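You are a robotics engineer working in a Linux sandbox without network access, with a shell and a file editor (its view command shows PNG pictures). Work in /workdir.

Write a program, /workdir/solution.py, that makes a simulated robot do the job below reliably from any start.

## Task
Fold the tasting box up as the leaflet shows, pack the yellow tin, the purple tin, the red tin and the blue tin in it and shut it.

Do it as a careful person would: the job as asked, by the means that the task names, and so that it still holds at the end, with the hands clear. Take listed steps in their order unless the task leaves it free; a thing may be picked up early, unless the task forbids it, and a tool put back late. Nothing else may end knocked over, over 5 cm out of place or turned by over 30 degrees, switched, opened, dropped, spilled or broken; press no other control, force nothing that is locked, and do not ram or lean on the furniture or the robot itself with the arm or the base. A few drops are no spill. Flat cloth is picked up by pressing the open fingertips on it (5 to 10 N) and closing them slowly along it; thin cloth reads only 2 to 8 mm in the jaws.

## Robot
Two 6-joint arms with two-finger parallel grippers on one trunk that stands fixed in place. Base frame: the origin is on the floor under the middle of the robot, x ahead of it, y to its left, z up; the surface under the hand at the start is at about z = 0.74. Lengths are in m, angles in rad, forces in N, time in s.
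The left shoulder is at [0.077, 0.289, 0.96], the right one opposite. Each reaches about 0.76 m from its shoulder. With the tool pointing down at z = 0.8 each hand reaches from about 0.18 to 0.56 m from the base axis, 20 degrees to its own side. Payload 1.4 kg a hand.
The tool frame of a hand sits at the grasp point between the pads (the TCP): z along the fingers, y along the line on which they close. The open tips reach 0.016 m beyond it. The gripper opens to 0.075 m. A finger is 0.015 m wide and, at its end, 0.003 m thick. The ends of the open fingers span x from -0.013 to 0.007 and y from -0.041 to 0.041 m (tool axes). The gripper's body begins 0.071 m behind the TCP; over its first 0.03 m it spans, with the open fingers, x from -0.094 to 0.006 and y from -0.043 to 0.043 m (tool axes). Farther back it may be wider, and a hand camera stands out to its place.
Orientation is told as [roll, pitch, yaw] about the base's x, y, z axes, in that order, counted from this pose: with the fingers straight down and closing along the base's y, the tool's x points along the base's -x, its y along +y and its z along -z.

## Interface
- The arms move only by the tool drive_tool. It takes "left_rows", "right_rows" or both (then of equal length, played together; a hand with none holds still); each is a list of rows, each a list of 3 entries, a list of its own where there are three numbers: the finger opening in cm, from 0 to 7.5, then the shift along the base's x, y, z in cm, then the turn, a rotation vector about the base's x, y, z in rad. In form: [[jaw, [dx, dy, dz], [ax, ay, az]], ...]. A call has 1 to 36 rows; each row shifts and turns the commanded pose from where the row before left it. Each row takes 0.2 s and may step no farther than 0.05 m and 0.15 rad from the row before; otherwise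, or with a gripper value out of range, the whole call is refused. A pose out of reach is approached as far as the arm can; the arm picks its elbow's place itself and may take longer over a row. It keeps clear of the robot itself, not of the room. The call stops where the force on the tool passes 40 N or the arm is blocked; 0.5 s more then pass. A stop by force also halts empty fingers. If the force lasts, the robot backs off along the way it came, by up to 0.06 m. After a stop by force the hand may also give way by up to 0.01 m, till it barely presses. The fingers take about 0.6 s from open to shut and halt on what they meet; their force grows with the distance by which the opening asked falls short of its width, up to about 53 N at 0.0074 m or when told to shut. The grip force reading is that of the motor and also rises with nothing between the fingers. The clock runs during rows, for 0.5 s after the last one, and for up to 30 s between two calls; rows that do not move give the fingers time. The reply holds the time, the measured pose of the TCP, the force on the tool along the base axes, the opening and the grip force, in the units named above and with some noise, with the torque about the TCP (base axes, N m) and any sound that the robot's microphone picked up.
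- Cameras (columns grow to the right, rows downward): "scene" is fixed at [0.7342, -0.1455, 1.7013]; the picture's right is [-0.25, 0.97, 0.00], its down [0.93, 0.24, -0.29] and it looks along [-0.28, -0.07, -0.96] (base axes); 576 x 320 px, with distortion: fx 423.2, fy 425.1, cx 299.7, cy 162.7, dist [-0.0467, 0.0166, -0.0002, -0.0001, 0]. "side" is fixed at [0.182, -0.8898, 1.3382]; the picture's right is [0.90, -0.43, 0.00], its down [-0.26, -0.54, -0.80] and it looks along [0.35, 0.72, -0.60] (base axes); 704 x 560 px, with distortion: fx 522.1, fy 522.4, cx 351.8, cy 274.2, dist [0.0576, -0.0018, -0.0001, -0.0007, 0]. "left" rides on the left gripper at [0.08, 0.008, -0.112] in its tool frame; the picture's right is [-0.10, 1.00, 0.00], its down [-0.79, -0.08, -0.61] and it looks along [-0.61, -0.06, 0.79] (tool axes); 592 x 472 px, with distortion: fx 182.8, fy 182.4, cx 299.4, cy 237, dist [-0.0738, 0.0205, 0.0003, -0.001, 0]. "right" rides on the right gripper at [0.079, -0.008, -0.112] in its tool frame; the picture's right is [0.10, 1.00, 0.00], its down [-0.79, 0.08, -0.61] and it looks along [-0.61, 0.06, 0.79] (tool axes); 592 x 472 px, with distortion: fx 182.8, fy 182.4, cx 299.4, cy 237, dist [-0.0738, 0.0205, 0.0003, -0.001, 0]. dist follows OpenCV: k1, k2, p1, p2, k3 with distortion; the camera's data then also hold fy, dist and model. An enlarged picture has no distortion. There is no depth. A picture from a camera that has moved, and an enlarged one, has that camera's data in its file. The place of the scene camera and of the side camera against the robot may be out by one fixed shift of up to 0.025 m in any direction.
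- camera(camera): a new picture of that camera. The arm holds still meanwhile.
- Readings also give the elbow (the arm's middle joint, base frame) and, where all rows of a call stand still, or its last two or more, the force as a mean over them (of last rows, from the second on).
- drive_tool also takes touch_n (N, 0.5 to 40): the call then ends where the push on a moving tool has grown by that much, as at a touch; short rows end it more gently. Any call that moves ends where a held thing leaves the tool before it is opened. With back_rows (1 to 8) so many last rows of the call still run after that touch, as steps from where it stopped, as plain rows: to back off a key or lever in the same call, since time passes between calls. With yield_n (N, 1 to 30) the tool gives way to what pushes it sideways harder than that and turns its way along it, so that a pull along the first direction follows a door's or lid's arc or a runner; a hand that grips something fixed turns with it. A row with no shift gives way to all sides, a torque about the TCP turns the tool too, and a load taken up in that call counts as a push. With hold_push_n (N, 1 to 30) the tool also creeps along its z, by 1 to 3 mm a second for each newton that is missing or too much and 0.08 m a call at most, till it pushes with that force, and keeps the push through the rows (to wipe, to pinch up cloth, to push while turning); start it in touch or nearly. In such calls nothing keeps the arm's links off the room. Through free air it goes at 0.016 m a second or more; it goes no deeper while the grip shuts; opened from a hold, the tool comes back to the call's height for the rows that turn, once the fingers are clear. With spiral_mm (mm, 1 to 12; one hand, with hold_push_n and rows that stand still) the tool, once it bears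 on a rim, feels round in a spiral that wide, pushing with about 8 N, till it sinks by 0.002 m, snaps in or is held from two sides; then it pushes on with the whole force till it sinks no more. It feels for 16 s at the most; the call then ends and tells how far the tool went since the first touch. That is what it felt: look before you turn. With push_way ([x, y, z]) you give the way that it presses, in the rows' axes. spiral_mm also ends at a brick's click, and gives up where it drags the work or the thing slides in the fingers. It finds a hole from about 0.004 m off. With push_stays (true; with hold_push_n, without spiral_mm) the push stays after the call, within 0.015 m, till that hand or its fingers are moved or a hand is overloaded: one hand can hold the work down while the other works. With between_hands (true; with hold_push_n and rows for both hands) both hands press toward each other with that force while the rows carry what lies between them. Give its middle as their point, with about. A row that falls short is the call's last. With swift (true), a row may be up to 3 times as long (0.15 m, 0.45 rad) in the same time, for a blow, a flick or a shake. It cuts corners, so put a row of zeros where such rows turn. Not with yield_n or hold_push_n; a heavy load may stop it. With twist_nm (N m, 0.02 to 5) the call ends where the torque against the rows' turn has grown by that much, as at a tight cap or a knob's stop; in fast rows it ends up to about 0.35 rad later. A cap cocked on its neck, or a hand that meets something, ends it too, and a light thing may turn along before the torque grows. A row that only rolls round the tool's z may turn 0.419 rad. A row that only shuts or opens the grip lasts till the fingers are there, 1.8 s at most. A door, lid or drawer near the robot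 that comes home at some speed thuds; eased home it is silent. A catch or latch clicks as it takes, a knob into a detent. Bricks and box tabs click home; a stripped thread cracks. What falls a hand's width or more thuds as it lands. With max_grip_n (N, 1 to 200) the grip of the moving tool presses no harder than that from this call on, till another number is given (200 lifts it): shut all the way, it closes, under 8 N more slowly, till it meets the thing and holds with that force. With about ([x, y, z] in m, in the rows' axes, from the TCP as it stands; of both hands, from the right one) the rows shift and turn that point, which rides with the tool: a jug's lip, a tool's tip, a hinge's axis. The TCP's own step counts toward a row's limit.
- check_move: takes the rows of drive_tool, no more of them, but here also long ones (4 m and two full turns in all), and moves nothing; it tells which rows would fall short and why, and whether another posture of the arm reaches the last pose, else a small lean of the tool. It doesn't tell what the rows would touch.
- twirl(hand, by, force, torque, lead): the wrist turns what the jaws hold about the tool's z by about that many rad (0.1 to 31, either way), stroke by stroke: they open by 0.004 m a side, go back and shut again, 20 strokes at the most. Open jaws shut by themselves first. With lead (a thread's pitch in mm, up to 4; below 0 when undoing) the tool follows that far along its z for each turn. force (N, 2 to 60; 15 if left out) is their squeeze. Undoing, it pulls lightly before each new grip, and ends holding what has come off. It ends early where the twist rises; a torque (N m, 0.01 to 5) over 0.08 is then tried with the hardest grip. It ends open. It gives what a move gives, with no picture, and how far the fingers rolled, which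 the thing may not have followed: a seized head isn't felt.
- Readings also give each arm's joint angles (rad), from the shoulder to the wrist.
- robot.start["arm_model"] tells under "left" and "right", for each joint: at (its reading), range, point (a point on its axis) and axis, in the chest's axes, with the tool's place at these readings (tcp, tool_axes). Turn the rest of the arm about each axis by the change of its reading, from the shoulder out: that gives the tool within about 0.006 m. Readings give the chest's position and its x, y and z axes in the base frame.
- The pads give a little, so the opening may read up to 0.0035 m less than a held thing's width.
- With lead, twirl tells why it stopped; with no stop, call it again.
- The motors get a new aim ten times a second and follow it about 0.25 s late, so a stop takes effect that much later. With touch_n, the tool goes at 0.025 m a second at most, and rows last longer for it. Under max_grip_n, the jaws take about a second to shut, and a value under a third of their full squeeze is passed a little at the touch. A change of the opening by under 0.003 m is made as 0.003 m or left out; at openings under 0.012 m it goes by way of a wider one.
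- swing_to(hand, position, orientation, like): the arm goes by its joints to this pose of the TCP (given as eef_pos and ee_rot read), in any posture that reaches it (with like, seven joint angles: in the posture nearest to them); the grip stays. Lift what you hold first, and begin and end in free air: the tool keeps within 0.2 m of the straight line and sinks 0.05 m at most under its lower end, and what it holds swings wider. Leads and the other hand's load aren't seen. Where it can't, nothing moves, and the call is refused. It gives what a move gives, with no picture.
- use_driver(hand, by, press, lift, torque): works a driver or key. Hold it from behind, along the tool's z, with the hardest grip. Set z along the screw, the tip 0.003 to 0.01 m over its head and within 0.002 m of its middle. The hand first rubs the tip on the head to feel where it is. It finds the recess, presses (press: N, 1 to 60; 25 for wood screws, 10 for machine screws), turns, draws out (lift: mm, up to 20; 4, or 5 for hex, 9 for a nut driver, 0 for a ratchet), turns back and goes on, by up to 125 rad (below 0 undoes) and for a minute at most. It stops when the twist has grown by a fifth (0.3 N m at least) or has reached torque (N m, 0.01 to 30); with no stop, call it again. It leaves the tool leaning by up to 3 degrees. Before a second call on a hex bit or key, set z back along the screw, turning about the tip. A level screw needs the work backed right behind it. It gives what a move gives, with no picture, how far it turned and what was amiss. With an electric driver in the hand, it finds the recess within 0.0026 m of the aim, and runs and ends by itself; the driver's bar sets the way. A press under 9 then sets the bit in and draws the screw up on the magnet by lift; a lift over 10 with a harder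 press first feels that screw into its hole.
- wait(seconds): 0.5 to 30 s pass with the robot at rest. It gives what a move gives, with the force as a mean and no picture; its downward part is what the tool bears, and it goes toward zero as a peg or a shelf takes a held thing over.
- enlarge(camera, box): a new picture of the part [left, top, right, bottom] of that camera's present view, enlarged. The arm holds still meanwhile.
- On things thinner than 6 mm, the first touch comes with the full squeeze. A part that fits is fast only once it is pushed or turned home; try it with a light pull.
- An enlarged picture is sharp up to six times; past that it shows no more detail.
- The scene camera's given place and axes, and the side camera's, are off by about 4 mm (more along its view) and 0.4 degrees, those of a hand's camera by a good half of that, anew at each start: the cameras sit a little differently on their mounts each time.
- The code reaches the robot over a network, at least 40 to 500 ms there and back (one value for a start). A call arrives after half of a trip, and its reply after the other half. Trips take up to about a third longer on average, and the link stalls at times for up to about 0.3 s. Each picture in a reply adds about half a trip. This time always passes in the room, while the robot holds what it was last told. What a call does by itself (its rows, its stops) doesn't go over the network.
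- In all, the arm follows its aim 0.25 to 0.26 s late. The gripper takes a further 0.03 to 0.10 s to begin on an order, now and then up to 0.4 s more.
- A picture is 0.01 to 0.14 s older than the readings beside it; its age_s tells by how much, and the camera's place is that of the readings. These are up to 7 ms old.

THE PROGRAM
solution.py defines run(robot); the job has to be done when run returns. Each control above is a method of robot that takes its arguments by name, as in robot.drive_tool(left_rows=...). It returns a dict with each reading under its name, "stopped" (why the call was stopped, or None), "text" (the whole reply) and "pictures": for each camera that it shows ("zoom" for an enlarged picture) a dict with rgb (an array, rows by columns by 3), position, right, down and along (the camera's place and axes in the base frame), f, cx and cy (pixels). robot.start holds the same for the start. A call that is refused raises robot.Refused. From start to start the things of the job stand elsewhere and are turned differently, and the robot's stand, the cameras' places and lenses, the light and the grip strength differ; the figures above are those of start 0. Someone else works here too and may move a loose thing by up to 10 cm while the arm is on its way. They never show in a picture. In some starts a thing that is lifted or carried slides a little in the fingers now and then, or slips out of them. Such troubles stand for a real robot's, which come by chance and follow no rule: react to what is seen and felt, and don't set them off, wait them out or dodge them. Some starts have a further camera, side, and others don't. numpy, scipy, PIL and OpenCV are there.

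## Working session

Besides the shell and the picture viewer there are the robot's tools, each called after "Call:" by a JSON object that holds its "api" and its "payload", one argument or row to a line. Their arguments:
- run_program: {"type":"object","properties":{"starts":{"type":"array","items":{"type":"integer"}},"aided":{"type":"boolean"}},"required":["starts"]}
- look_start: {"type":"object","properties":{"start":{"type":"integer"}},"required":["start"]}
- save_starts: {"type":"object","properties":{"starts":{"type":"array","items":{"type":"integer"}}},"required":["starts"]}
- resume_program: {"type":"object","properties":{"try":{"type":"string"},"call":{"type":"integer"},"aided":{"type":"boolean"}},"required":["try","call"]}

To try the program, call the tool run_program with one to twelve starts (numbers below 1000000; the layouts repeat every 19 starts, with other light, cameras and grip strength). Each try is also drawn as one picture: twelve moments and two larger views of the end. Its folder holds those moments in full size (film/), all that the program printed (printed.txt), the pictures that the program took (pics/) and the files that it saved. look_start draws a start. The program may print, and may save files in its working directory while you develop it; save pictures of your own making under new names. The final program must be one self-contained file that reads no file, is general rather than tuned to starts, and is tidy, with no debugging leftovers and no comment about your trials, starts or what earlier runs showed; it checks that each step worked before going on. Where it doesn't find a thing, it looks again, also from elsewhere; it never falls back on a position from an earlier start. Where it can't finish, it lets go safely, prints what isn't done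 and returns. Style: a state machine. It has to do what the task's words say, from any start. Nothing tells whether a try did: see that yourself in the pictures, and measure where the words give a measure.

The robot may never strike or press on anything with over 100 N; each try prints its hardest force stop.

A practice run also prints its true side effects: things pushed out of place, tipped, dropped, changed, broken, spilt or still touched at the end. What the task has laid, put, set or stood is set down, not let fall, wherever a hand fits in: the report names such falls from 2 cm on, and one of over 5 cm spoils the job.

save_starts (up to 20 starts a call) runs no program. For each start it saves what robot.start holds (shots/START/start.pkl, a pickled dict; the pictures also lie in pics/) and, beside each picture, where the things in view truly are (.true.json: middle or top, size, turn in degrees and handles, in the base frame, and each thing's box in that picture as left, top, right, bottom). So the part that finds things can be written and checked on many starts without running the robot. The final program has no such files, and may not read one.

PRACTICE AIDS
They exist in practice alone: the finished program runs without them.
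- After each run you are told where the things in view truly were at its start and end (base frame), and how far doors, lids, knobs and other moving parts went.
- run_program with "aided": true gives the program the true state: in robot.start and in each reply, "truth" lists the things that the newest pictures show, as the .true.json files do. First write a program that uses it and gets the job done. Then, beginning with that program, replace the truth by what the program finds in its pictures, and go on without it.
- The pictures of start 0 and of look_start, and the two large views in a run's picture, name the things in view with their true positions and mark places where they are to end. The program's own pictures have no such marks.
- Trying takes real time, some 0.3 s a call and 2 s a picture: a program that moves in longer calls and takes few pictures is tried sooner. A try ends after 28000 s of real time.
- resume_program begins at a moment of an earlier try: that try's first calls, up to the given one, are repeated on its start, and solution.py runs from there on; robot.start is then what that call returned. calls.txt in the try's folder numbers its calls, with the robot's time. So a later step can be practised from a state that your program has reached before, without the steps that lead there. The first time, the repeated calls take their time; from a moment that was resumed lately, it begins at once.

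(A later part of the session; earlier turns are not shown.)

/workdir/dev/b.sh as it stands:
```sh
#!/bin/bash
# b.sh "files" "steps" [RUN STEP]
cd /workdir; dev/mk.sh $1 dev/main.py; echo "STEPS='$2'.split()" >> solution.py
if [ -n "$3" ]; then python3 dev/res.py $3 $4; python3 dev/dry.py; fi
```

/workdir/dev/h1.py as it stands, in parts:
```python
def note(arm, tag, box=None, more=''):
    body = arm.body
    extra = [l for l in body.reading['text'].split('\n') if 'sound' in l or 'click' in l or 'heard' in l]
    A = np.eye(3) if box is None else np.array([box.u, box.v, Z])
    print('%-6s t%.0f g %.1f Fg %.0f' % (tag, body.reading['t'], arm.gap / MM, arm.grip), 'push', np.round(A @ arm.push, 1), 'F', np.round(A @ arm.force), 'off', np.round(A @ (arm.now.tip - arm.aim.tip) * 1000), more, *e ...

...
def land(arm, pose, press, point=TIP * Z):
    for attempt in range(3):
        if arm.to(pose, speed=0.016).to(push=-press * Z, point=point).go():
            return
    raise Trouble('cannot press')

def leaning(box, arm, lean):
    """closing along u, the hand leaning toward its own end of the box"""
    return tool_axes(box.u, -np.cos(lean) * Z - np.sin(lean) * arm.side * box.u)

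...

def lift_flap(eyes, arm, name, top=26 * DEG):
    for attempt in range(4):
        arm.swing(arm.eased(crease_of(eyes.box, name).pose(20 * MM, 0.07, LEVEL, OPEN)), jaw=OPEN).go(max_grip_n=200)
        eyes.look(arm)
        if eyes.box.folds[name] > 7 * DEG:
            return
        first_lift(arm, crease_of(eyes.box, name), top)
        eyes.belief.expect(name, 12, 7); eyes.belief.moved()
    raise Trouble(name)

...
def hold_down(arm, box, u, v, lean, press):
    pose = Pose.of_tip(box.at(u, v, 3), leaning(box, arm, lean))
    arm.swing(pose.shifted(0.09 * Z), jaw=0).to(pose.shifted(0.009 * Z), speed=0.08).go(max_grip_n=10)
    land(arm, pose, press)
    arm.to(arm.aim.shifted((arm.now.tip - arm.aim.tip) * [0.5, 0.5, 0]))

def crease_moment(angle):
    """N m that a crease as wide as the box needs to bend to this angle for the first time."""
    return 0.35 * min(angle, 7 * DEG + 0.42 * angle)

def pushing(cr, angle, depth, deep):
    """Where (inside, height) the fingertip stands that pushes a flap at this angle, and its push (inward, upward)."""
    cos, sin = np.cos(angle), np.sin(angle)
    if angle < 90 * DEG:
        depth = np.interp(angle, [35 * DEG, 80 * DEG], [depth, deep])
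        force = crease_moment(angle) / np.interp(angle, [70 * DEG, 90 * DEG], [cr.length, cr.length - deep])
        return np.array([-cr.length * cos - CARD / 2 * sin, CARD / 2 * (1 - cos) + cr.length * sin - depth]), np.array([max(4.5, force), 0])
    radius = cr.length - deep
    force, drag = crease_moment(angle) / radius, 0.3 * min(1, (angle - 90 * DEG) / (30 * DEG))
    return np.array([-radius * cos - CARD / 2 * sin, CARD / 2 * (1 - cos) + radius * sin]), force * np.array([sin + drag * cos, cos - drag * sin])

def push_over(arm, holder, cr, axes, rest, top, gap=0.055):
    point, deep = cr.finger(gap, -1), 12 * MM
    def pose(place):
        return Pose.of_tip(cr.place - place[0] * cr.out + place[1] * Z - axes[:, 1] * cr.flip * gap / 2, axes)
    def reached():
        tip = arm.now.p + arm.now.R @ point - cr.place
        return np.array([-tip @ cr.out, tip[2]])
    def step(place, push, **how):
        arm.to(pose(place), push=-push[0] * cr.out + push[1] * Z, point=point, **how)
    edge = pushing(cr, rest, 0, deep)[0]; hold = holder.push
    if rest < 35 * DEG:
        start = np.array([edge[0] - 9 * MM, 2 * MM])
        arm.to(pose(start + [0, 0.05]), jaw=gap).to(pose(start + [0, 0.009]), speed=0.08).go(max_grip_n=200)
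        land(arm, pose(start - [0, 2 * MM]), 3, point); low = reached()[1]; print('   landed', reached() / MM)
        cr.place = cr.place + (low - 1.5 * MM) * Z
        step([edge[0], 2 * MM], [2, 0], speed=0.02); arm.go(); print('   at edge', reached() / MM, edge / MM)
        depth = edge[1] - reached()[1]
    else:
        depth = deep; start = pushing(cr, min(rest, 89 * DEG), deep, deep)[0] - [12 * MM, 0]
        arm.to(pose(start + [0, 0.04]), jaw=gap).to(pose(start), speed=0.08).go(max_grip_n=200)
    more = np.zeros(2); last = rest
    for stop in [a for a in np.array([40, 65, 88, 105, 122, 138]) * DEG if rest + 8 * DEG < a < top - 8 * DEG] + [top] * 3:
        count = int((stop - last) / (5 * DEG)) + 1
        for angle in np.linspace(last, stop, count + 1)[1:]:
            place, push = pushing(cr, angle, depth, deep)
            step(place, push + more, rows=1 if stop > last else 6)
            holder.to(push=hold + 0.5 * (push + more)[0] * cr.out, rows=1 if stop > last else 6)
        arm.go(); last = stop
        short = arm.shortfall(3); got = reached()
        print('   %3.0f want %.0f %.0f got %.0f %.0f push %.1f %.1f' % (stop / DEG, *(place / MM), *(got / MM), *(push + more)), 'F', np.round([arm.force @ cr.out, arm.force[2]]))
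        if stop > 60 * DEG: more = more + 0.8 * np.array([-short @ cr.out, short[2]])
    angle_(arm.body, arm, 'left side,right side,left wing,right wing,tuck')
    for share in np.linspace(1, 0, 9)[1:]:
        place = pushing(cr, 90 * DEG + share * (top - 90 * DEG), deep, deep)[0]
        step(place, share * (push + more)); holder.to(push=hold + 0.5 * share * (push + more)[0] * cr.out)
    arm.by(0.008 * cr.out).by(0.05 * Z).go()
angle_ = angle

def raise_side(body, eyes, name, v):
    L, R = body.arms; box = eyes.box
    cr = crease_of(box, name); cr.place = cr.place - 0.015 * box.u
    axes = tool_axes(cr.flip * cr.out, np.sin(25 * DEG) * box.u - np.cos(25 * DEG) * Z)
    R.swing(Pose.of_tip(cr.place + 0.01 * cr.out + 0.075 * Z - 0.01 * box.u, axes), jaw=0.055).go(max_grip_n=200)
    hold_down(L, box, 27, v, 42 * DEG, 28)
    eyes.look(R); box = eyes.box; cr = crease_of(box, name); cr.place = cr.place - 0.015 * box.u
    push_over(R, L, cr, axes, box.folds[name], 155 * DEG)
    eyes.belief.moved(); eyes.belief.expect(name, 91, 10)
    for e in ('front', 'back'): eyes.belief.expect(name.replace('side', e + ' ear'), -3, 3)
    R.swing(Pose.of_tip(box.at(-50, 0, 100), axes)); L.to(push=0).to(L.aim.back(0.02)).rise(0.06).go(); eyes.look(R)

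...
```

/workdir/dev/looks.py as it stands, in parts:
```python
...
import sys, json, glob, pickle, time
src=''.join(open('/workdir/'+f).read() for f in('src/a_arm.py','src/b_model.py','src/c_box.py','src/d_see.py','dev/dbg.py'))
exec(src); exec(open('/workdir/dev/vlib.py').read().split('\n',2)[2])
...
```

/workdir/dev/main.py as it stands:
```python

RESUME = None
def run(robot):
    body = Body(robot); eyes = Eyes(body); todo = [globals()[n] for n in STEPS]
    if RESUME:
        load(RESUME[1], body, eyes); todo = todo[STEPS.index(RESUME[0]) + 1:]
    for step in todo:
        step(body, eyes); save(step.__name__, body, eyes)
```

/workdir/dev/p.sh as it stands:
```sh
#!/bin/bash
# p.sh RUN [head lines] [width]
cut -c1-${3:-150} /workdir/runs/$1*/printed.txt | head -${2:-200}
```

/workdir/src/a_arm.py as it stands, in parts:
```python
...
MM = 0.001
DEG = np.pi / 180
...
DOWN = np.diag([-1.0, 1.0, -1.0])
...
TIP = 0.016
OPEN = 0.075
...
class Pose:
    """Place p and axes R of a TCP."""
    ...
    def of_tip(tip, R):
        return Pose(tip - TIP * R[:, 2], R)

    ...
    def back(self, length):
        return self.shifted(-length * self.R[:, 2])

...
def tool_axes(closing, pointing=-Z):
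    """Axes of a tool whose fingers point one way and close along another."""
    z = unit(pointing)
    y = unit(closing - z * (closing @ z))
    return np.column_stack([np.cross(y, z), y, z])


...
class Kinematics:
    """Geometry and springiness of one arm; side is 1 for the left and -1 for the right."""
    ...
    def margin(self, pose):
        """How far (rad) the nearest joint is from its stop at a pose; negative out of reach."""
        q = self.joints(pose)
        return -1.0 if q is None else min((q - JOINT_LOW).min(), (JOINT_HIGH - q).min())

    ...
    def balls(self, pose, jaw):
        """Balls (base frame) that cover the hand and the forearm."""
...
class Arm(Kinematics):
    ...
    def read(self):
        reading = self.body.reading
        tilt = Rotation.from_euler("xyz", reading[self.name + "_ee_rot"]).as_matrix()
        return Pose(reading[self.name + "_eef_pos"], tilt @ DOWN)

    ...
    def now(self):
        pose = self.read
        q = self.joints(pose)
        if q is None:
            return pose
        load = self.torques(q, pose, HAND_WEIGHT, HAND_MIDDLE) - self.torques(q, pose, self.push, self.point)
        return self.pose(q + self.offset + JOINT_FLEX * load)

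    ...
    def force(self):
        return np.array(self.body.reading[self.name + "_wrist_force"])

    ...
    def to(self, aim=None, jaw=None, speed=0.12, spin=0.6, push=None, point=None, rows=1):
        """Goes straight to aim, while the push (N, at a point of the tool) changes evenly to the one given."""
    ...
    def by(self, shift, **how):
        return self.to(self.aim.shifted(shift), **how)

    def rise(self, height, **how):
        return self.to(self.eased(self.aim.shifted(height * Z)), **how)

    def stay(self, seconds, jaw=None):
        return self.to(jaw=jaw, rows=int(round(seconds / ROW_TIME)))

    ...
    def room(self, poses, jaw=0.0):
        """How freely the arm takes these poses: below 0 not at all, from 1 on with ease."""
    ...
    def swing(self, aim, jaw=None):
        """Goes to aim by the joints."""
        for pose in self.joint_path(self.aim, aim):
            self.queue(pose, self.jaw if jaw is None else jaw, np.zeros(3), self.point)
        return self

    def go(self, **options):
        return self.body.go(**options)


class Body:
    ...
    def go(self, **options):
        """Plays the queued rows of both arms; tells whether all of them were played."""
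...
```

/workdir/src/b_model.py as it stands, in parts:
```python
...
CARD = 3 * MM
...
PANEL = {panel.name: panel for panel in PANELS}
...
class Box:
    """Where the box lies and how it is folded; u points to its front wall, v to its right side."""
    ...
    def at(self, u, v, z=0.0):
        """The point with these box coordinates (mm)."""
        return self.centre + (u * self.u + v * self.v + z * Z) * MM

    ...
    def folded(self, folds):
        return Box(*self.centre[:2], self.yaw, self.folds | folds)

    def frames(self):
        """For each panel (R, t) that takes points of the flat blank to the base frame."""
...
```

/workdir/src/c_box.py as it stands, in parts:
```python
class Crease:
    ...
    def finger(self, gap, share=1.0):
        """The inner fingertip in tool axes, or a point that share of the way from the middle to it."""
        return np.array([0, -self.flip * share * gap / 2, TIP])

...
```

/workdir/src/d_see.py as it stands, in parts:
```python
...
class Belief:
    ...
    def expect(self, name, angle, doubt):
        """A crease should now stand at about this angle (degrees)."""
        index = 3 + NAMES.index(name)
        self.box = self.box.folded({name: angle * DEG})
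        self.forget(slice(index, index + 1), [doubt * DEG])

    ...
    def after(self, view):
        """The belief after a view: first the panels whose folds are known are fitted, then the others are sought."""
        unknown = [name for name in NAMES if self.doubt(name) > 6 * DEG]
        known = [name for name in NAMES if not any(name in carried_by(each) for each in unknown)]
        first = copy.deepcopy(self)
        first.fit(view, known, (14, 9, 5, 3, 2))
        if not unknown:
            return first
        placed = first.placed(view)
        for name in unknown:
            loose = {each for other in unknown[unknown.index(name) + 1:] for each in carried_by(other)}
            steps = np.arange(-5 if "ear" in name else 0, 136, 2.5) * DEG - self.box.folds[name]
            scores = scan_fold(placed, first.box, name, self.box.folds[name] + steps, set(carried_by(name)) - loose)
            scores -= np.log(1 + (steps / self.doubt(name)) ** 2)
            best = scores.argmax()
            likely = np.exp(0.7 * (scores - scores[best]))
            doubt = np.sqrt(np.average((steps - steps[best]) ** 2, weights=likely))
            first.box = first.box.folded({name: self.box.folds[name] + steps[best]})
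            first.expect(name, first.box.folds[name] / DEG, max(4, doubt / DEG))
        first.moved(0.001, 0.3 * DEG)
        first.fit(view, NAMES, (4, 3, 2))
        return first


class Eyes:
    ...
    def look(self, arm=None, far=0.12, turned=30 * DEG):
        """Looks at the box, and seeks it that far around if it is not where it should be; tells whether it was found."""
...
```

```bash
cd /workdir && python3 - <<'E'
s=open('dev/h1.py').read()
a=s.index("def pushing("); b=s.index("angle_ = angle")
s=s[:a]+'''def push_over(arm, holder, cr, axes, rest, top, gap=0.055):
    """Places are (inside the crease, height over its middle); pushes are (inward, downward)."""
    point, hold, radius = cr.finger(gap, -1), holder.push, cr.length - 16 * MM
    def pose(place):
        return Pose.of_tip(cr.place - place[0] * cr.out + (place[1] + CARD / 2) * Z - axes[:, 1] * cr.flip * gap / 2, axes)
    def reached():
        tip = arm.now.p + arm.now.R @ point - cr.place
        return np.array([-tip @ cr.out, tip[2] - CARD / 2])
    def step(place, push, rows=1):
        arm.to(pose(place), push=-push[0] * cr.out - push[1] * Z, point=point, rows=rows, speed=9)
        holder.to(push=hold + 0.5 * push[0] * cr.out, rows=rows)
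    def face(radius, angle):
        return np.array([-radius * np.cos(angle) - CARD / 2 * np.sin(angle), radius * np.sin(angle) - CARD / 2 * np.cos(angle)])
    def tell(tag):
        got = reached()
        print('   %s got %.0f %.0f (r %.0f th %.0f) push %.1f %.1f' % (tag, *(got / MM), np.hypot(*got) / MM, (np.arctan2(got[1], -got[0]) + np.arcsin(CARD / 2 / np.hypot(*got))) / DEG, -arm.push @ cr.out, -arm.push[2]), 'F', np.round([arm.force @ cr.out, arm.force[2]]), 'off', np.round((arm.now.tip - arm.aim.tip) @ np.array([-cr.out, Z]).T / MM))
    edge = face(cr.length, rest)
    if rest < 40 * DEG:
        start = np.array([edge[0] - 9 * MM, 0])
        arm.to(pose(start + [0, 0.05]), jaw=gap).to(pose(start + [0, 0.01]), speed=0.08).go(max_grip_n=200)
        land(arm, pose(start - [0, 2 * MM]), 3, point); tell('landed')
        cr.place = cr.place + (reached()[1] - 1 * MM) * Z
        step([edge[0], 2 * MM], [2, 0], 3)
        depth = edge[1] - 2 * MM
        for angle in np.linspace(rest, np.arcsin(min(1, (radius + depth) / cr.length)), 9)[1:]:
            step(face(cr.length, angle) - [0, depth], [4.5, 0])
    else:
        start = np.array([min(edge[0], 0) - 12 * MM, radius])
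        arm.to(pose(start + [0, 0.04]), jaw=gap).to(pose(start), speed=0.08).go(max_grip_n=200)
    step([-2 * MM, radius], [0.85 * crease_moment(90 * DEG) / radius, 4], 6); arm.go(); tell('upright')
    inward = crease_moment(105 * DEG) / radius - 0.5
    for attempt in range(5):
        step([12 * MM, radius - MM], [inward, 2], 4); arm.go(); tell('past')
        if reached()[0] > 7 * MM:
            break
        inward += 1.3
    inward += 0.13 / MM * (12 * MM - reached()[0])
    radius = np.hypot(*reached()); first = np.arctan2(reached()[1], -reached()[0]) + CARD / 2 / radius
    for angle in np.linspace(first, top, 10)[1:]:
        place = face(radius, angle); across = np.interp(angle, [first, top], [inward, 4])
        push = [across, np.clip((crease_moment(angle) - across * place[1]) / place[0], 2, 18)]
        step(place, push)
    arm.go(); tell('over')
    for attempt in range(2):
        got = reached(); place = np.array([got[0], got[0] * np.tan(np.pi - top) - CARD / 2 / np.cos(top)])
        push[1] = np.clip(push[1] + 0.6 / MM * (got[1] - place[1]), 4, 24)
        step(place, push, 2); step(place, push, 7); arm.go(); tell('over')
    angle_(arm.body, arm, 'left side,right side,left wing,right wing,tuck')
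    for share in np.linspace(1, 0, 9)[1:]:
        step(face(radius, 90 * DEG + share * (top - 90 * DEG)), share * np.array(push))
    arm.by(0.008 * cr.out).by(0.05 * Z).go()
'''+s[b:]
s=s.replace("def lift_flap(eyes, arm, name, top=26 * DEG)","def lift_flap(eyes, arm, name, top=23 * DEG)")
open('dev/h1.py','w').write(s)
E
dev/b.sh "dev/h1.py" "begin place lift_sides side1 side2" 039 lift_sides
```

```text
/workdir/runs/039_start7 71.8
36 71.8 s drive_tool
37 72.0 s camera
38 74.1 s drive_tool
   landed got -58 -2 (r 58 th -0) push 0.0 3.0 F [ 2. -1.] off [-0. -0.]
   upright got -2 34 (r 34 th 89) push 6.8 4.0 F [ 2. -1.] off [-0.  0.]
   past got 12 33 (r 35 th 112) push 8.7 2.0 F [ 2. -1.] off [-0. -0.]
   over got 31 16 (r 35 th 155) push 4.0 12.1 F [ 2. -1.] off [0. 0.]
   over got 31 16 (r 35 th 155) push 4.0 12.0 F [ 2. -1.] off [0. 0.]
   over got 32 16 (r 36 th 155) push 4.0 12.0 F [ 2. -1.] off [0. 0.]
SAVED side1 t98.8
   landed got -58 -2 (r 58 th -0) push 0.0 3.0 F [-2. -1.] off [ 0. -0.]
   upright got -2 34 (r 34 th 89) push 6.8 4.0 F [-2. -1.] off [ 0. -0.]
   past got 12 33 (r 35 th 112) push 8.7 2.0 F [-2. -1.] off [ 0. -0.]
   over got 31 16 (r 35 th 155) push 4.0 12.0 F [-2. -1.] off [-0.  0.]
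   over got 31 16 (r 35 th 155) push 4.0 12.1 F [-2. -1.] off [-0.  0.]
   over got 31 16 (r 35 th 155) push 4.0 12.1 F [-2. -1.] off [-0.  0.]
SAVED side2 t124.8

dry: calls 24 pics 6 t 125
```

Call:
{"api": "resume_program", "payload": {
  "try": "039_start7",
  "call": 37,
  "aided": true
}}

```text
start 7: the program ran to its end; ended at 134 s after 30 calls; force stops 0; side effects: none; picture: runs/040_start7/film.png
truly, at the start (base frame, m): tasting box middle [0.398, -0.071, 0.741], turned 160.0 degrees; tin middle [0.63, 0.222, 0.756], turned 114.0 degrees; tasting box inside top [0.397, -0.072, 0.743], turned 160.0 degrees; tin middle [0.432, 0.213, 0.756], turned -101.0 degrees; tin middle [0.398, 0.382, 0.756], turned 32.0 degrees; tin middle [0.54, 0.317, 0.756], turned -172.0 degrees; tasting box right side middle [0.297, -0.034, 0.741], turned to -0.0 degrees (shut 90.0, open 0.0); tasting box right back ear middle [0.261, -0.134, 0.741], turned to 0.0 degrees (shut 90.0, open 0.0); tasting box right front ear middle [0.334, 0.067, 0.741], turned to -0.0 degrees (shut 90.0, open 0.0); tasting box back wall middle [0.361, -0.171, 0.741], turned to -0.0 degrees (shut 90.0, open 0.0); tasting box front wall middle [0.434, 0.03, 0.741], turned to -0.0 degrees (shut 90.0, open 0.0); tasting box right lid wing middle [0.235, -0.237, 0.741], turned to 0.0 degrees (shut 90.0, open 0.0); tasting box wall top middle [0.444, 0.056, 0.741], turned to -0.0 degrees (shut 90.0, open 0.0); tasting box inner wall middle [0.453, 0.083, 0.741], turned to -0.0 degrees (shut 90.0, open 0.0); tasting box lid middle [0.327, -0.267, 0.741], turned to -0.0 degrees (shut 90.0, open 0.0); tasting box left side middle [0.498, -0.107, 0.741], turned to -0.0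 degrees (shut 90.0, open 0.0)
truly, at the end (base frame, m): tasting box middle [0.364, -0.072, 0.742], turned 175.0 degrees; tin middle [0.63, 0.222, 0.756], turned 114.0 degrees; tasting box inside top [0.364, -0.073, 0.743], turned 175.0 degrees; tin middle [0.432, 0.213, 0.756], turned -101.0 degrees; tin middle [0.398, 0.382, 0.756], turned 32.0 degrees; tin middle [0.54, 0.317, 0.756], turned -172.0 degrees; tasting box right side middle [0.284, -0.064, 0.767], turned to 90.8 degrees (shut 90.0, open 0.0); tasting box right front ear middle [0.278, 0.04, 0.767], turned to -32.4 degrees (shut 90.0, open 0.0); tasting box front wall middle [0.375, 0.035, 0.742], turned to 0.0 degrees (shut 90.0, open 0.0); tasting box back wall middle [0.354, -0.178, 0.741], turned to -0.0 degrees (shut 90.0, open 0.0); tasting box wall top middle [0.377, 0.063, 0.742], turned to 0.1 degrees (shut 90.0, open 0.0); tasting box left side middle [0.446, -0.079, 0.767], turned to 89.7 degrees (shut 90.0, open 0.0); tasting box left back ear middle [0.449, -0.183, 0.766], turned to -28.6 degrees (shut 90.0, open 0.0); tasting box right back ear middle [0.259, -0.164, 0.767], turned to -32.4 degrees (shut 90.0, open 0.0); tasting box inner wall middle [0.38, 0.091, 0.742], turned to -0.0 degrees (shut 90.0, open 0.0); tasting box left front ear middle [0.469, 0.023, 0.766], turned to -27.8 degrees (shut 90.0, open 0.0)
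truly, parts that move: tasting box right side turns from 90 (shut) to 0 (open) degrees: -0 at the start, -0 to 156.5 on the way, 90.8 at the end; tasting box right back ear turns from 90 (shut) to 0 (open) degrees: 0 at the start, -64.1 to 0 on the way, -32.4 at the end; tasting box right front ear turns from 90 (shut) to 0 (open) degrees: -0 at the start, -64.1 to -0 on the way, -32.4 at the end; tasting box back wall turns from 90 (shut) to 0 (open) degrees: -0 at the start, -0 to -0 on the way, -0 at the end; tasting box front wall turns from 90 (shut) to 0 (open) degrees: -0 at the start, -0 to 0.1 on the way, 0 at the end; tasting box right lid wing turns from 90 (shut) to 0 (open) degrees: 0 at the start, 0 to 0 on the way, 0 at the end; tasting box wall top turns from 90 (shut) to 0 (open) degrees: -0 at the start, -0 to 0.1 on the way, 0.1 at the end; tasting box inner wall turns from 90 (shut) to 0 (open) degrees: -0 at the start, -0 to -0 on the way, -0 at the end
  look9 r q0.98 0.359 -0.071 84 err -6 -0 -1 tilt 0 
   landed got -57 3 (r 57 th 5) push 0.0 3.0 F [ 2. 10.] off [1. 5.]
   upright got 5 34 (r 34 th 101) push 6.8 4.0 F [7. 1.] off [7. 1.]
   past got 33 33 (r 47 th 136) push 8.7 2.0 F [6. 1.] off [21.  3.]
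   over got 40 26 (r 48 th 149) push 4.0 8.5 F [ 4. 10.] off [-1.  5.]
   over got 42 23 (r 48 th 154) push 4.0 11.9 F [1. 9.] off [2. 2.]
   over got 44 19 (r 48 th 158) push 4.0 12.7 F [3. 8.] off [ 2. -2.]
      true ls=11.8 rs=156.5 ([0.365, -0.071, 0.741], 0)
  look10 r q0.81 0.360 -0.070 85 err -5 1 -0 tilt 0 rs=122~1/91 rfe=-3~3/-32 rbe=1~1/-32
SAVED side1 t103.2
  look11 r q0.93 0.360 -0.070 85 err -5 2 -0 tilt 0 
   landed got -58 3 (r 58 th 5) push 0.0 3.0 F [-0.  5.] off [0. 5.]
   upright got 16 25 (r 29 th 126) push 6.8 4.0 F [6. 2.] off [18. -8.]
   past got 29 29 (r 41 th 137) push 8.7 2.0 F [7. 3.] off [17. -3.]
   over got 35 23 (r 42 th 149) push 4.0 10.1 F [ 3. 13.] off [-1.  4.]
   over got 36 20 (r 42 th 153) push 4.0 13.0 F [ 4. 14.] off [1. 3.]
   over got 39 16 (r 43 th 159) push 4.0 14.2 F [ 4. 14.] off [ 3. -2.]
      true ls=154.9 rs=90.8 ([0.365, -0.072, 0.741], 0)
  look12 r q0.76 0.359 -0.071 85 err -5 1 -0 tilt 0 ls=91~1/90 lfe=-3~3/-28 lbe=-2~1/-29
SAVED side2 t133.8
```

```bash
cd /workdir && python3 - <<'E'
s=open('dev/h1.py').read()
a=s.index("    step([-2 * MM, radius], [0.85"); b=s.index("    inward += 0.13 / MM")
s=s[:a]+'''    inward = crease_moment(90 * DEG) / radius * 0.65
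    step([-2 * MM, radius], [inward, 4], 6); arm.go(); tell('upright')
    inward -= 0.13 / MM * max(0, reached()[0] + 2 * MM)
    for attempt in range(6):
        step([12 * MM, radius - MM], [inward, 2], 4); arm.go(); tell('past')
        if reached()[0] > 7 * MM:
            break
        inward += 1.2
'''+s[b:]
s=s.replace("eyes.belief.expect(name.replace('side', e + ' ear'), -3, 3)","eyes.belief.expect(name.replace('side', e + ' ear'), -30, 12)")
open('dev/h1.py','w').write(s)
s=open('src/d_see.py').read()
s=s.replace('''np.arange(-5 if "ear" in name else 0, 136, 2.5)''','''np.arange(-50 if "ear" in name else 0, 136, 2.5)''')
open('src/d_see.py','w').write(s)
E
cat > dev/h2.py <<'E'

def ear_pose(box, name, angle, flip, lean):
    """The pose of a hand that holds an ear at this angle by its top edge; it leans toward the ear's end by lean."""
    panel = PANEL[name]; up = PANEL[panel.parent].out
    F, t = box.folded({name: angle}).frames()[name]
    tip = panel.crease + (0.033 - 0.018 * np.tan(lean)) * panel.out + 0.007 * up
    return Pose.of_tip(F @ tip + t, F @ tool_axes(flip * Z, -up - np.tan(lean) * panel.out))

def ears(body, eyes, end):
    pusher, holder = (body.right, body.left) if end == 'back' else (body.left, body.right)
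    box = eyes.box
    if holder is body.left:
        pusher.swing(Pose.of_tip(box.at(-130, 0, 120), leaning(box, pusher, 10 * DEG)), jaw=0)
        holder.swing(Pose.of_tip(box.at(110, 0, 110), leaning(box, holder, 15 * DEG)), jaw=OPEN).go(max_grip_n=200); eyes.look(holder)
        hold_down(holder, eyes.box, 55, 40, 35 * DEG, 18)
    else:
        pusher.to(push=0).to(pusher.aim.back(0.02)).rise(0.08).swing(Pose.of_tip(box.at(150, 0, 120), leaning(box, pusher, 10 * DEG))).go()
        hold_down(holder, eyes.box, -32, 15, 20 * DEG, 18)
    for hand in ('left', 'right'):
        name = '%s %s ear' % (hand, end); top = 147 * DEG
        def held():
            return eyes.box.folded({hand + ' side': min(86 * DEG, eyes.box.folds[hand + ' side'] + 3 * DEG)})
        def path(first, flip, leans, count=8):
            return [ear_pose(held(), name, a, flip, leans) for a in np.linspace(eyes.box.folds[name] + first, top, count)]
        def merit(way):
            poses = path(*way)
            gap = held().gap(pusher.balls(poses[-1], CARD), [hand + ' side'])
            return min(1, pusher.room([poses[0].back(0.045)] + poses, 0.02), 1 + gap / 0.004) - abs(way[0]) / 2
        ways = [(f * DEG, flip, l * DEG) for f in (0, 15, 30, 45) for l in (0, 12, -12, 24) for flip in (1, -1)]
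        way = max(ways, key=merit); print(name, way[0] / DEG, way[1], way[2] / DEG, merit(way))
        def start():
            return Pose.of_tip(ear_pose(eyes.box, name, eyes.box.folds[name] + way[0] / 4, *way[1:]).tip, path(*way)[0].R)
        pusher.swing(start().back(0.045), jaw=0.04).go(max_grip_n=200); eyes.look(pusher)
        pusher.to(start().back(0.045)).to(start(), speed=0.06).go()
        poses = path(*way, 26)
        pusher.to(poses[0], jaw=0, rows=5).go(max_grip_n=25); note(pusher, 'pinch')
        for pose in poses[1:]:
            pusher.to(pose)
        pusher.stay(4).go(); note(pusher, 'top', box)
        angle(body, pusher, name + ',%s side' % hand)
        for a in np.linspace(top, 88 * DEG, 7)[1:]:
            pusher.to(ear_pose(held(), name, a, *way[1:]), spin=0.7)
        pusher.stay(0.4, jaw=0.03).to(pusher.aim.back(0.06)).go(max_grip_n=200)
        eyes.belief.expect(name, 86, 10); eyes.belief.expect(hand + ' side', eyes.box.folds[hand + ' side'] / DEG, 4); eyes.look(holder)
def ears1(body, eyes): ears(body, eyes, 'back')
def ears2(body, eyes): ears(body, eyes, 'front')

def lift_inner(body, eyes):
    L, R = body.arms
    L.swing(Pose([0.26, 0.26, 0.92], DOWN), jaw=0); R.to(push=0).to(R.aim.back(0.05)).by(0.05 * Z).go()
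    lift_flap(eyes, R, 'inner wall', 38 * DEG)
    hold_down(R, eyes.box, -30, 15, 20 * DEG, 25)

def astride(box, inner, tilt, gap):
    """The pose of the left hand with its inner fingertip at (u, z in mm), leaning outward by tilt."""
    R = tool_axes(box.u, -np.cos(tilt) * Z - np.sin(tilt) * box.u)
    return Pose.of_tip(box.at(inner[0], 0, inner[1]) + R[:, 1] * gap / 2, R)

FRONT = 'front wall,wall top,inner wall,left front ear,right front ear,left side,right side'
def sweep(body, eyes):
    L, R = body.arms
    L.swing(astride(eyes.box, (190, 60), 38 * DEG, 0), jaw=0).go(max_grip_n=200); eyes.look(L); box = eyes.box
    L.to(astride(box, (200, 12), 36 * DEG, 0), speed=0.08).go()
    land(L, astride(box, (198, 1), 36 * DEG, 0), 2, TIP * Z); note(L, 'down', box)
    L.to(astride(box, (180, 2), 36 * DEG, 0), push=-1 * Z - 2 * box.u, speed=0.04)
    for inner, tilt, gap, push in [((166, 14), 40, 0, (-3.5, 0.5)), ((150, 36), 48, 0, (-3.5, 0.6)), ((128, 62), 55, 25, (-3.3, 0.5)), ((101, 80), 55, 50, (-2.8, -0.8)), ((72, 79), 55, 50, (-2.2, -1.4))]:
        L.to(astride(box, inner, tilt * DEG, gap * MM), jaw=gap * MM, push=push[0] * box.u + push[1] * Z, speed=0.04, spin=0.35)
    L.go(); note(L, 'sweep', box); angle(body, L, FRONT)

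def front(body, eyes):
    L, R = body.arms; box = eyes.box
    for inner, tilt, gap, push in [((46, 65), 40, 49, (-3, -3)), ((44, 52), 24, 43, (-3, -5)), ((46, 39), 8, 38, (-3, -6)), ((59, 24), 0, 24, (-2, -4))]:
        L.to(astride(box, inner, tilt * DEG, gap * MM), jaw=gap * MM, push=push[0] * box.u + push[1] * Z, speed=0.04, spin=0.35).go(); note(L, 'sweep', box)
        angle(body, L, FRONT)
    L.to(astride(box, (73, 20), 0, 10 * MM), jaw=0, push=-2 * box.u - 2 * Z, rows=8).go(max_grip_n=35); note(L, 'shut', box); angle(body, L, FRONT)
    L.stay(2).go(); note(L, 'shut', box)
    L.to(push=0, jaw=0.03, rows=4).go(max_grip_n=200); note(L, 'open', box)
    L.to(L.aim.back(0.05)).to(Pose.of_tip(box.at(130, 0, 110), leaning(box, L, 15 * DEG))).go()
    for n in FRONT.split(','): eyes.belief.expect(n, 90, 3)
    eyes.look(L); angle(body, L, FRONT)
E
dev/b.sh "dev/h1.py dev/h2.py" "begin place lift_sides side1 side2 ears1 ears2 lift_inner sweep front" 040 side2
```

```text
/workdir/runs/040_start7 133.8
66 133.8 s drive_tool
67 134.0 s camera
left back ear 0.0 1 0.0 1.0
pinch  t149 g 3.0 Fg 10 push [0. 0. 0.] F [1. 0. 0.] off [-0. -0. -0.] 
top    t164 g 3.0 Fg 10 push [0. 0. 0.] F [ 0. -1.  0.] off [-0.  0. -0.] 
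right back ear 45.0 1 0.0 0.46231411598858607
pinch  t174 g 3.0 Fg 10 push [0. 0. 0.] F [1. 0. 0.] off [-0. -0. -0.] 
top    t184 g 3.0 Fg 10 push [0. 0. 0.] F [ 0. -1.  0.] off [-0.  0.  0.] 
SAVED ears1 t187.9
left front ear 0.0 -1 0.0 0.28206033611927006
pinch  t203 g 3.0 Fg 10 push [0. 0. 0.] F [ 0.  0. -2.] off [-0.  0.  0.] 
top    t218 g 3.0 Fg 10 push [0. 0. 0.] F [ 0. -0. -2.] off [ 0.  0. -0.] 

dry: calls 23 pics 9 t 218Traceback (most recent call last):
  File "/workdir/dev/dry.py", line 29, in <module>
    with contextlib.redirect_stdout(o): g['run'](f)
                                        ~~~~~~~~^^^
  File "<string>", line 1245, in run
  File "<string>", line 1203, in ears2
  File "<string>", line 1200, in ears
  File "<string>", line 270, in to
  File "<string>", line 891, in _loud_queue
  File "<string>", line 253, in queue
  File "<string>", line 247, in loaded
Trouble: the left arm cannot reach there
```

```bash
cd /workdir && cat > dev/feas4.py <<'E'
exec(''.join(open('/workdir/'+f).read() for f in('src/a_arm.py','src/b_model.py','src/c_box.py')))
exec(open('/workdir/dev/h2.py').read().split('def ears(')[0])
np.set_printoptions(precision=0,suppress=True,linewidth=170)
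L,R=Kinematics(1),Kinematics(-1)
for cx,cy,yaw in((.36,-.07,85),(.35,-.03,90)):
  box=Box(cx,cy,yaw*DEG,{'left side':86*DEG,'right side':86*DEG}); print(cx,cy,yaw)
  for name in('left back ear','right back ear','left front ear','right front ear'):
    arm=R if 'back' in name else L
    for flip in(1,-1):
      for lean in(0,24):
        A=np.arange(-30,151,10); m=np.array([arm.margin(ear_pose(box,name,a*DEG,flip,lean*DEG))/DEG for a in A])
        g=box.gap(arm.balls(ear_pose(box,name,147*DEG,flip,lean*DEG),CARD),[name.split()[0]+' side'])
        print('%-16s %2d %2d'%(name,flip,lean),''.join('#' if x>8 else '+' if x>2 else '.' for x in m),'side gap %.0f'%(g*1e3))
E
python3 dev/feas4.py
```

```text
0.36 -0.07 85
left back ear     1  0 ################### side gap 1
left back ear     1 24 ################### side gap 1
left back ear    -1  0 ####+..........+### side gap 7
left back ear    -1 24 #####..........#### side gap 5
right back ear    1  0 ....############### side gap 7
right back ear    1 24 ..+################ side gap 5
right back ear   -1  0 ##########+........ side gap 1
right back ear   -1 24 #########.......... side gap 1
left front ear    1  0 ###+...........+### side gap 7
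left front ear    1 24 +###..........+###. side gap 5
left front ear   -1  0 ################### side gap 1
left front ear   -1 24 ################### side gap 1
right front ear   1  0 ##########+........ side gap 1
right front ear   1 24 #########+......... side gap 1
right front ear  -1  0 .....############## side gap 7
right front ear  -1 24 ....##########++... side gap 5
0.35 -0.03 90
left back ear     1  0 ################### side gap 1
left back ear     1 24 ################### side gap 1
left back ear    -1  0 ####...........+### side gap 7
left back ear    -1 24 ####+..........#### side gap 5
right back ear    1  0 ....############### side gap 7
right back ear    1 24 ...################ side gap 5
right back ear   -1  0 ##########+........ side gap 1
right back ear   -1 24 #########.......... side gap 1
left front ear    1  0 ###+...........#### side gap 7
left front ear    1 24 ####..........+#### side gap 5
left front ear   -1  0 ################### side gap 1
left front ear   -1 24 ################### side gap 1
right front ear   1  0 ###########+....... side gap 1
right front ear   1 24 ##########......... side gap 1
right front ear  -1  0 .....############## side gap 7
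right front ear  -1 24 ....############### side gap 5
```

```bash
cd /workdir && python3 - <<'E'
s=open('dev/h2.py').read()
a=s.index("        def path(first"); b=s.index("        pusher.stay(4).go()")
s=s[:a]+'''        def path(first, flip, leans, count=8):
            return [ear_pose(held(), name, a, flip, leans) for a in np.linspace(first, top, count)]
        def merit(way):
            poses = path(*way)
            gap = held().gap(pusher.balls(poses[-1], CARD), [hand + ' side'])
            return min(1, pusher.room([poses[0].back(0.045)] + poses, 0.02), 1 + gap / 0.004) - abs(way[0] - rest) / 2
        rest = eyes.box.folds[name]
        ways = [(rest + f * DEG, flip, l * DEG) for f in (0, 15, 30, 40, 50, 58) for l in (0, 12, -12, 24) for flip in (1, -1)]
        way = max(ways, key=merit); print(name, way[0] / DEG, way[1], way[2] / DEG, merit(way))
        def start():
            return Pose.of_tip(ear_pose(eyes.box, name, eyes.box.folds[name], *way[1:]).tip, path(*way)[0].R)
        gap = 0.04 + 0.03 * np.sin(way[0] - rest)
        pusher.swing(start().back(0.045), jaw=gap).go(max_grip_n=200); eyes.look(pusher)
        pusher.to(start().back(0.045)).to(start(), speed=0.06).go()
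        poses = path(*way, int((top - way[0]) / (7 * DEG)) + 2)
        pusher.to(poses[0], jaw=0, rows=6).go(max_grip_n=25); note(pusher, 'pinch')
        for pose in poses[1:]:
            pusher.to(pose, spin=9)
'''+s[b:]
open('dev/h2.py','w').write(s)
E
dev/b.sh "dev/h1.py dev/h2.py" "begin place lift_sides side1 side2 ears1 ears2 lift_inner sweep front" 040 side2
```

```text
/workdir/runs/040_start7 133.8
66 133.8 s drive_tool
67 134.0 s camera
left back ear -28.6 1 0.0 1.0
pinch  t149 g 3.0 Fg 10 push [0. 0. 0.] F [1. 0. 0.] off [-0. -0. -0.] 
top    t159 g 3.0 Fg 10 push [0. 0. 0.] F [ 0. -1.  0.] off [-0.  0. -0.] 
right back ear 17.356598063599133 1 0.0 0.41868088468872783
pinch  t170 g 3.0 Fg 10 push [0. 0. 0.] F [1. 0. 0.] off [-0. -0. -0.] 
top    t178 g 3.0 Fg 10 push [0. 0. 0.] F [ 0. -1.  0.] off [-0.  0.  0.] 
SAVED ears1 t182.3
left front ear -27.8 -1 0.0 0.28206033611927006
pinch  t197 g 3.0 Fg 10 push [0. 0. 0.] F [ 0.  0. -2.] off [-0.  0.  0.] 
top    t207 g 3.0 Fg 10 push [0. 0. 0.] F [ 0. -0. -2.] off [ 0.  0. -0.] 

dry: calls 23 pics 9 t 207Traceback (most recent call last):
  File "/workdir/dev/dry.py", line 29, in <module>
    with contextlib.redirect_stdout(o): g['run'](f)
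                                        ~~~~~~~~^^^
  File "<string>", line 1247, in run
  File "<string>", line 1205, in ears2
  File "<string>", line 1202, in ears
  File "<string>", line 270, in to
  File "<string>", line 891, in _loud_queue
  File "<string>", line 253, in queue
  File "<string>", line 247, in loaded
Trouble: the left arm cannot reach there
```

```bash
cd /workdir && sed -n 1202p solution.py; sed -i 's/pusher.stay(0.4, jaw=0.03).to(pusher.aim.back(0.06))/pusher.stay(0.4, jaw=0.03).to(pusher.eased(pusher.aim.back(0.025))).rise(0.03)/; s/pusher.swing(start().back(0.045), jaw=gap)/pusher.swing(pusher.eased(start().back(0.045)), jaw=gap)/; s/pusher.to(start().back(0.045)).to(start()/pusher.to(pusher.eased(start().back(0.04))).to(start()/; s/\[poses\[0\].back(0.045)\]/[poses[0].back(0.025)]/' dev/h2.py; dev/b.sh "dev/h1.py dev/h2.py" "begin place lift_sides side1 side2 ears1 ears2 lift_inner sweep front" 040 side2 | grep -v "^pinch\|^top"
```

```text
        pusher.stay(0.4, jaw=0.03).to(pusher.aim.back(0.06)).go(max_grip_n=200)
/workdir/runs/040_start7 133.8
66 133.8 s drive_tool
67 134.0 s camera
left back ear -28.6 1 0.0 1.0
right back ear 17.356598063599133 1 0.0 0.41868088468872783
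SAVED ears1 t182.7
left front ear -27.8 -1 0.0 0.28206033611927006
right front ear 25.486708415902818 -1 -12.0 -0.1053169269694606
SAVED ears2 t231.2
SAVED lift_inner t259.5
sweep  t269 g 50.0 Fg 10 push [-2.2 -0.  -1.4] F [ 0. -0. -2.] off [-0.  0.  0.] 
SAVED sweep t268.7
sweep  t270 g 49.0 Fg 10 push [-3. -0. -3.] F [ 0. -0. -2.] off [-0.  0.  0.] 
sweep  t271 g 43.0 Fg 10 push [-3. -0. -5.] F [ 0. -0. -2.] off [-0. -0.  0.] 
sweep  t273 g 38.0 Fg 10 push [-3. -0. -6.] F [ 0. -0. -2.] off [-0. -0.  0.] 
sweep  t273 g 24.0 Fg 10 push [-2. -0. -4.] F [ 0. -0. -2.] off [-0.  0.  0.] 
shut   t276 g 3.0 Fg 10 push [-2. -0. -2.] F [ 0. -0. -2.] off [ 0.  0. -0.] 
shut   t278 g 3.0 Fg 10 push [-2. -0. -2.] F [ 0. -0. -2.] off [ 0.  0. -0.] 
open   t279 g 30.0 Fg 10 push [0. 0. 0.] F [ 0. -0. -2.] off [ 0.  0. -0.] 
SAVED front t281.1

dry: calls 53 pics 24 t 281
```

Call:
{"api": "resume_program", "payload": {
  "try": "040_start7",
  "call": 67,
  "aided": true
}}

```text
start 7: the program ran to its end; ended at 319 s after 79 calls; force stops 0; side effects: tasting box is still touched; picture: runs/041_start7/film.png
truly, at the start (base frame, m): tasting box middle [0.398, -0.071, 0.741], turned 160.0 degrees; tin middle [0.63, 0.222, 0.756], turned 114.0 degrees; tasting box inside top [0.397, -0.072, 0.743], turned 160.0 degrees; tin middle [0.432, 0.213, 0.756], turned -101.0 degrees; tin middle [0.398, 0.382, 0.756], turned 32.0 degrees; tin middle [0.54, 0.317, 0.756], turned -172.0 degrees; tasting box right side middle [0.297, -0.034, 0.741], turned to -0.0 degrees (shut 90.0, open 0.0); tasting box right back ear middle [0.261, -0.134, 0.741], turned to 0.0 degrees (shut 90.0, open 0.0); tasting box right front ear middle [0.334, 0.067, 0.741],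 turned to -0.0 degrees (shut 90.0, open 0.0); tasting box back wall middle [0.361, -0.171, 0.741], turned to -0.0 degrees (shut 90.0, open 0.0); tasting box front wall middle [0.434, 0.03, 0.741], turned to -0.0 degrees (shut 90.0, open 0.0); tasting box right lid wing middle [0.235, -0.237, 0.741], turned to 0.0 degrees (shut 90.0, open 0.0); tasting box wall top middle [0.444, 0.056, 0.741], turned to -0.0 degrees (shut 90.0, open 0.0); tasting box inner wall middle [0.453, 0.083, 0.741], turned to -0.0 degrees (shut 90.0, open 0.0); tasting box lid middle [0.327, -0.267, 0.741], turned to -0.0 degrees (shut 90.0, open 0.0); tasting box left side middle [0.498, -0.107, 0.741], turned to -0.0 degrees (shut 90.0, open 0.0)
truly, at the end (base frame, m): tasting box middle [0.361, -0.079, 0.741], turned 175.0 degrees; tin middle [0.63, 0.222, 0.756], turned 114.0 degrees; tasting box inside top [0.361, -0.08, 0.743], turned 175.0 degrees; tin middle [0.432, 0.213, 0.756], turned -101.0 degrees; tin middle [0.398, 0.382, 0.756], turned 32.0 degrees; tin middle [0.54, 0.317, 0.756], turned -172.0 degrees; tasting box right back ear middle [0.3, -0.154, 0.767], turned to 84.3 degrees (shut 90.0, open 0.0); tasting box inner wall middle [0.37, 0.013, 0.803], turned to 43.4 degrees (shut 90.0, open 0.0); tasting box right side middle [0.28, -0.071, 0.767], turned to 89.5 degrees (shut 90.0, open 0.0); tasting box back wall middle [0.351, -0.185, 0.741], turned to -0.0 degrees (shut 90.0, open 0.0); tasting box wall top middle [0.372, 0.033, 0.784], turned to 46.4 degrees (shut 90.0, open 0.0); tasting box left back ear middle [0.407, -0.164, 0.767], turned to 84.9 degrees (shut 90.0, open 0.0); tasting box left side middle [0.442, -0.087, 0.767], turned to 89.5 degrees (shut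 90.0, open 0.0); tasting box front wall middle [0.37, 0.018, 0.761], turned to 51.4 degrees (shut 90.0, open 0.0); tasting box left front ear middle [0.421, -0.004, 0.767], turned to 86.9 degrees (shut 90.0, open 0.0); tasting box right front ear middle [0.316, 0.006, 0.767], turned to 86.9 degrees (shut 90.0, open 0.0)
truly, parts that move: tasting box right side turns from 90 (shut) to 0 (open) degrees: -0 at the start, -0 to 156.5 on the way, 89.5 at the end; tasting box right back ear turns from 90 (shut) to 0 (open) degrees: 0 at the start, -64.1 to 145.7 on the way, 84.3 at the end; tasting box right front ear turns from 90 (shut) to 0 (open) degrees: -0 at the start, -64.1 to 146.3 on the way, 86.9 at the end; tasting box back wall turns from 90 (shut) to 0 (open) degrees: -0 at the start, -0.5 to 0.3 on the way, -0 at the end; tasting box front wall turns from 90 (shut) to 0 (open) degrees: -0 at the start, -0.1 to 90.6 on the way, 51.4 at the end; tasting box right lid wing turns from 90 (shut) to 0 (open) degrees: 0 at the start, 0 to 0 on the way, 0 at the end; tasting box wall top turns from 90 (shut) to 0 (open) degrees: -0 at the start, -0.1 to 84.9 on the way, 46.4 at the end; tasting box inner wall turns from 90 (shut) to 0 (open) degrees: -0 at the start, -0.1 to 78.4 on the way, 43.4 at the end
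.1 ([0.364, -0.074, 0.741], 0)
  look19 r q0.82 0.359 -0.074 84 err -5 0 -1 tilt 0 lfe=82~2/84
right front ear 25.996211818870083 -1 -12.0 -0.12791054830978416
  look20 l q0.99 0.358 -0.073 84 err -6 1 -1 tilt 0 
pinch  t240 g 2.2 Fg 52 push [0. 0. 0.] F [-2.  1.  0.] off [-3. -2.  1.] 
top    t249 g 2.4 Fg 28 push [0. 0. 0.] F [1. 1. 1.] off [2. 2. 0.] 
      true rfe=146.3 rs=86.9 ([0.364, -0.074, 0.741], 0)
  look21 r q0.77 0.358 -0.073 84 err -6 1 -1 tilt 0 rfe=86~2/85
SAVED ears2 t253.6
  look22 r q0.95 0.358 -0.071 85 err -6 3 -0 tilt 0 
down   t266 a 15.7 z 2.4 psi -2.7 g 74.5 Fg 0 F -4 24
roll   t279 a -6.4 z 4.3 psi 38.8 g 43.5 Fg 12 F 5 20
  look23 r q0.84 0.357 -0.075 84 err -7 2 -0 tilt 0 iw=15~2/14
SAVED lift_inner t289.8
  look24 l q0.90 0.358 -0.077 84 err -6 0 -0 tilt 0 
down   t296 g 0.0 Fg 41 push [ 0.  0. -2.] F [1. 3. 3.] off [-1.  1. -0.] 
sweep  t301 g 49.7 Fg 0 push [-2.2  0.  -1.4] F [3. 1. 2.] off [-1.  1. -0.] 
      true fw=90.0 wt=7.0 iw=22.5 lfe=89.6 rfe=89.6 ls=85.8 rs=86.1 ([0.364, -0.077, 0.741], 0)
SAVED sweep t300.7
sweep  t303 g 49.7 Fg 0 push [-3.  0. -3.] F [3. 3. 4.] off [-1.  1.  2.] 
      true fw=90.6 wt=42.4 iw=32.6 lfe=92.0 rfe=91.8 ls=85.8 rs=86.0 ([0.364, -0.077, 0.741], 0)
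sweep  t304 g 42.9 Fg 0 push [-3.  0. -5.] F [5. 4. 2.] off [-1.  0.  1.] 
      true fw=90.6 wt=60.5 iw=35.2 lfe=94.1 rfe=94.1 ls=86.0 rs=86.1 ([0.364, -0.078, 0.741], 0)
sweep  t306 g 38.1 Fg 1 push [-3.  0. -6.] F [4. 1. 6.] off [-2.  0.  2.] 
      true fw=90.6 wt=69.0 iw=46.6 lfe=94.6 rfe=94.6 ls=86.8 rs=86.8 ([0.364, -0.078, 0.741], 0)
STOP t308 stopped in row 2 (left hand): the held thing left the tool; the commanded pose is now the measured one ['stopped in row 2 (left hand): the held thing left the tool; the commanded pose is now the measured one']
sweep  t308 g 22.7 Fg 4 push [0. 0. 0.] F [-0. -1.  0.] off [0. 0. 0.] 
      true fw=89.8 wt=83.1 iw=60.4 lfe=91.8 rfe=91.8 ls=88.6 rs=88.6 ([0.362, -0.076, 0.742], 0)
shut   t311 g 13.8 Fg 30 push [-2.  0. -2.] F [3. 0. 8.] off [-9.  0. 15.] 
      true fw=89.9 wt=84.9 iw=78.0 lfe=89.6 rfe=89.6 ls=89.5 rs=89.5 ([0.362, -0.083, 0.741], 0)
shut   t314 g 13.8 Fg 30 push [-2.  0. -2.] F [3. 1. 9.] off [-9.  0. 15.] 
open   t315 g 29.7 Fg 0 push [0. 0. 0.] F [-2. -1.  2.] off [-11.  -5.   8.] 
  look25 l q0.61 0.358 -0.057 84 err -3 22 -1 tilt 0 fw=90~1/51 wt=90~3/46 iw=90~3/43
      true fw=51.4 wt=46.4 iw=43.4 lfe=86.9 rfe=86.9 ls=89.5 rs=89.5 ([0.361, -0.079, 0.741], 0)
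SAVED front t317.4
```

```bash
cd /workdir; dev/p.sh 041 30
```

```text
  look13 l q0.97 0.360 -0.071 85 err -4 1 -0 tilt 0 
left back ear -28.950623423506688 1 0.0 1.0
  look14 r q0.89 0.359 -0.072 85 err -6 2 -0 tilt 0 
pinch  t154 g 2.2 Fg 28 push [0. 0. 0.] F [-2. -1. -1.] off [-1.  1.  1.] 
top    t164 g 2.2 Fg 28 push [0. 0. 0.] F [ 0. -0.  0.] off [0. 1. 0.] 
      true lbe=146.8 ls=85.8 ([0.365, -0.074, 0.741], 0)
  look15 l q0.93 0.359 -0.076 85 err -6 -2 -0 tilt 0 ls=90~2/86 lbe=83~3/85
right back ear 17.596060758968104 1 0.0 0.5636676870014177
  look16 r q0.95 0.359 -0.073 85 err -6 1 -0 tilt 0 
pinch  t179 g 2.7 Fg 25 push [0. 0. 0.] F [-2. -2. -0.] off [-1.  0. -1.] 
top    t189 g 2.4 Fg 24 push [0. 0. 0.] F [ 1. -1. -0.] off [ 1.  0. -1.] 
      true rbe=145.7 rs=84.8 ([0.365, -0.074, 0.741], 0)
  look17 l q0.94 0.359 -0.074 85 err -6 0 -0 tilt 0 rbe=85~2/85
SAVED ears1 t193.4
left front ear -28.391959507689872 -1 0.0 0.27672424402704987
  look18 l q0.96 0.360 -0.073 85 err -4 1 -0 tilt 0 
pinch  t213 g 2.2 Fg 27 push [0. 0. 0.] F [0. 0. 0.] off [ 0. -2.  2.] 
top    t224 g 2.2 Fg 27 push [0. 0. 0.] F [ 1. -1.  0.] off [ 2. -1.  2.] 
      true lfe=144.2 ls=85.1 ([0.364, -0.074, 0.741], 0)
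  look19 r q0.82 0.359 -0.074 84 err -5 0 -1 tilt 0 lfe=82~2/84
right front ear 25.996211818870083 -1 -12.0 -0.12791054830978416
  look20 l q0.99 0.358 -0.073 84 err -6 1 -1 tilt 0 
pinch  t240 g 2.2 Fg 52 push [0. 0. 0.] F [-2.  1.  0.] off [-3. -2.  1.] 
top    t249 g 2.4 Fg 28 push [0. 0. 0.] F [1. 1. 1.] off [2. 2. 0.] 
      true rfe=146.3 rs=86.9 ([0.364, -0.074, 0.741], 0)
  look21 r q0.77 0.358 -0.073 84 err -6 1 -1 tilt 0 rfe=86~2/85
SAVED ears2 t253.6
  look22 r q0.95 0.358 -0.071 85 err -6 3 -0 tilt 0 
down   t266 a 15.7 z 2.4 psi -2.7 g 74.5 Fg 0 F -4 24
roll   t279 a -6.4 z 4.3 psi 38.8 g 43.5 Fg 12 F 5 20
```

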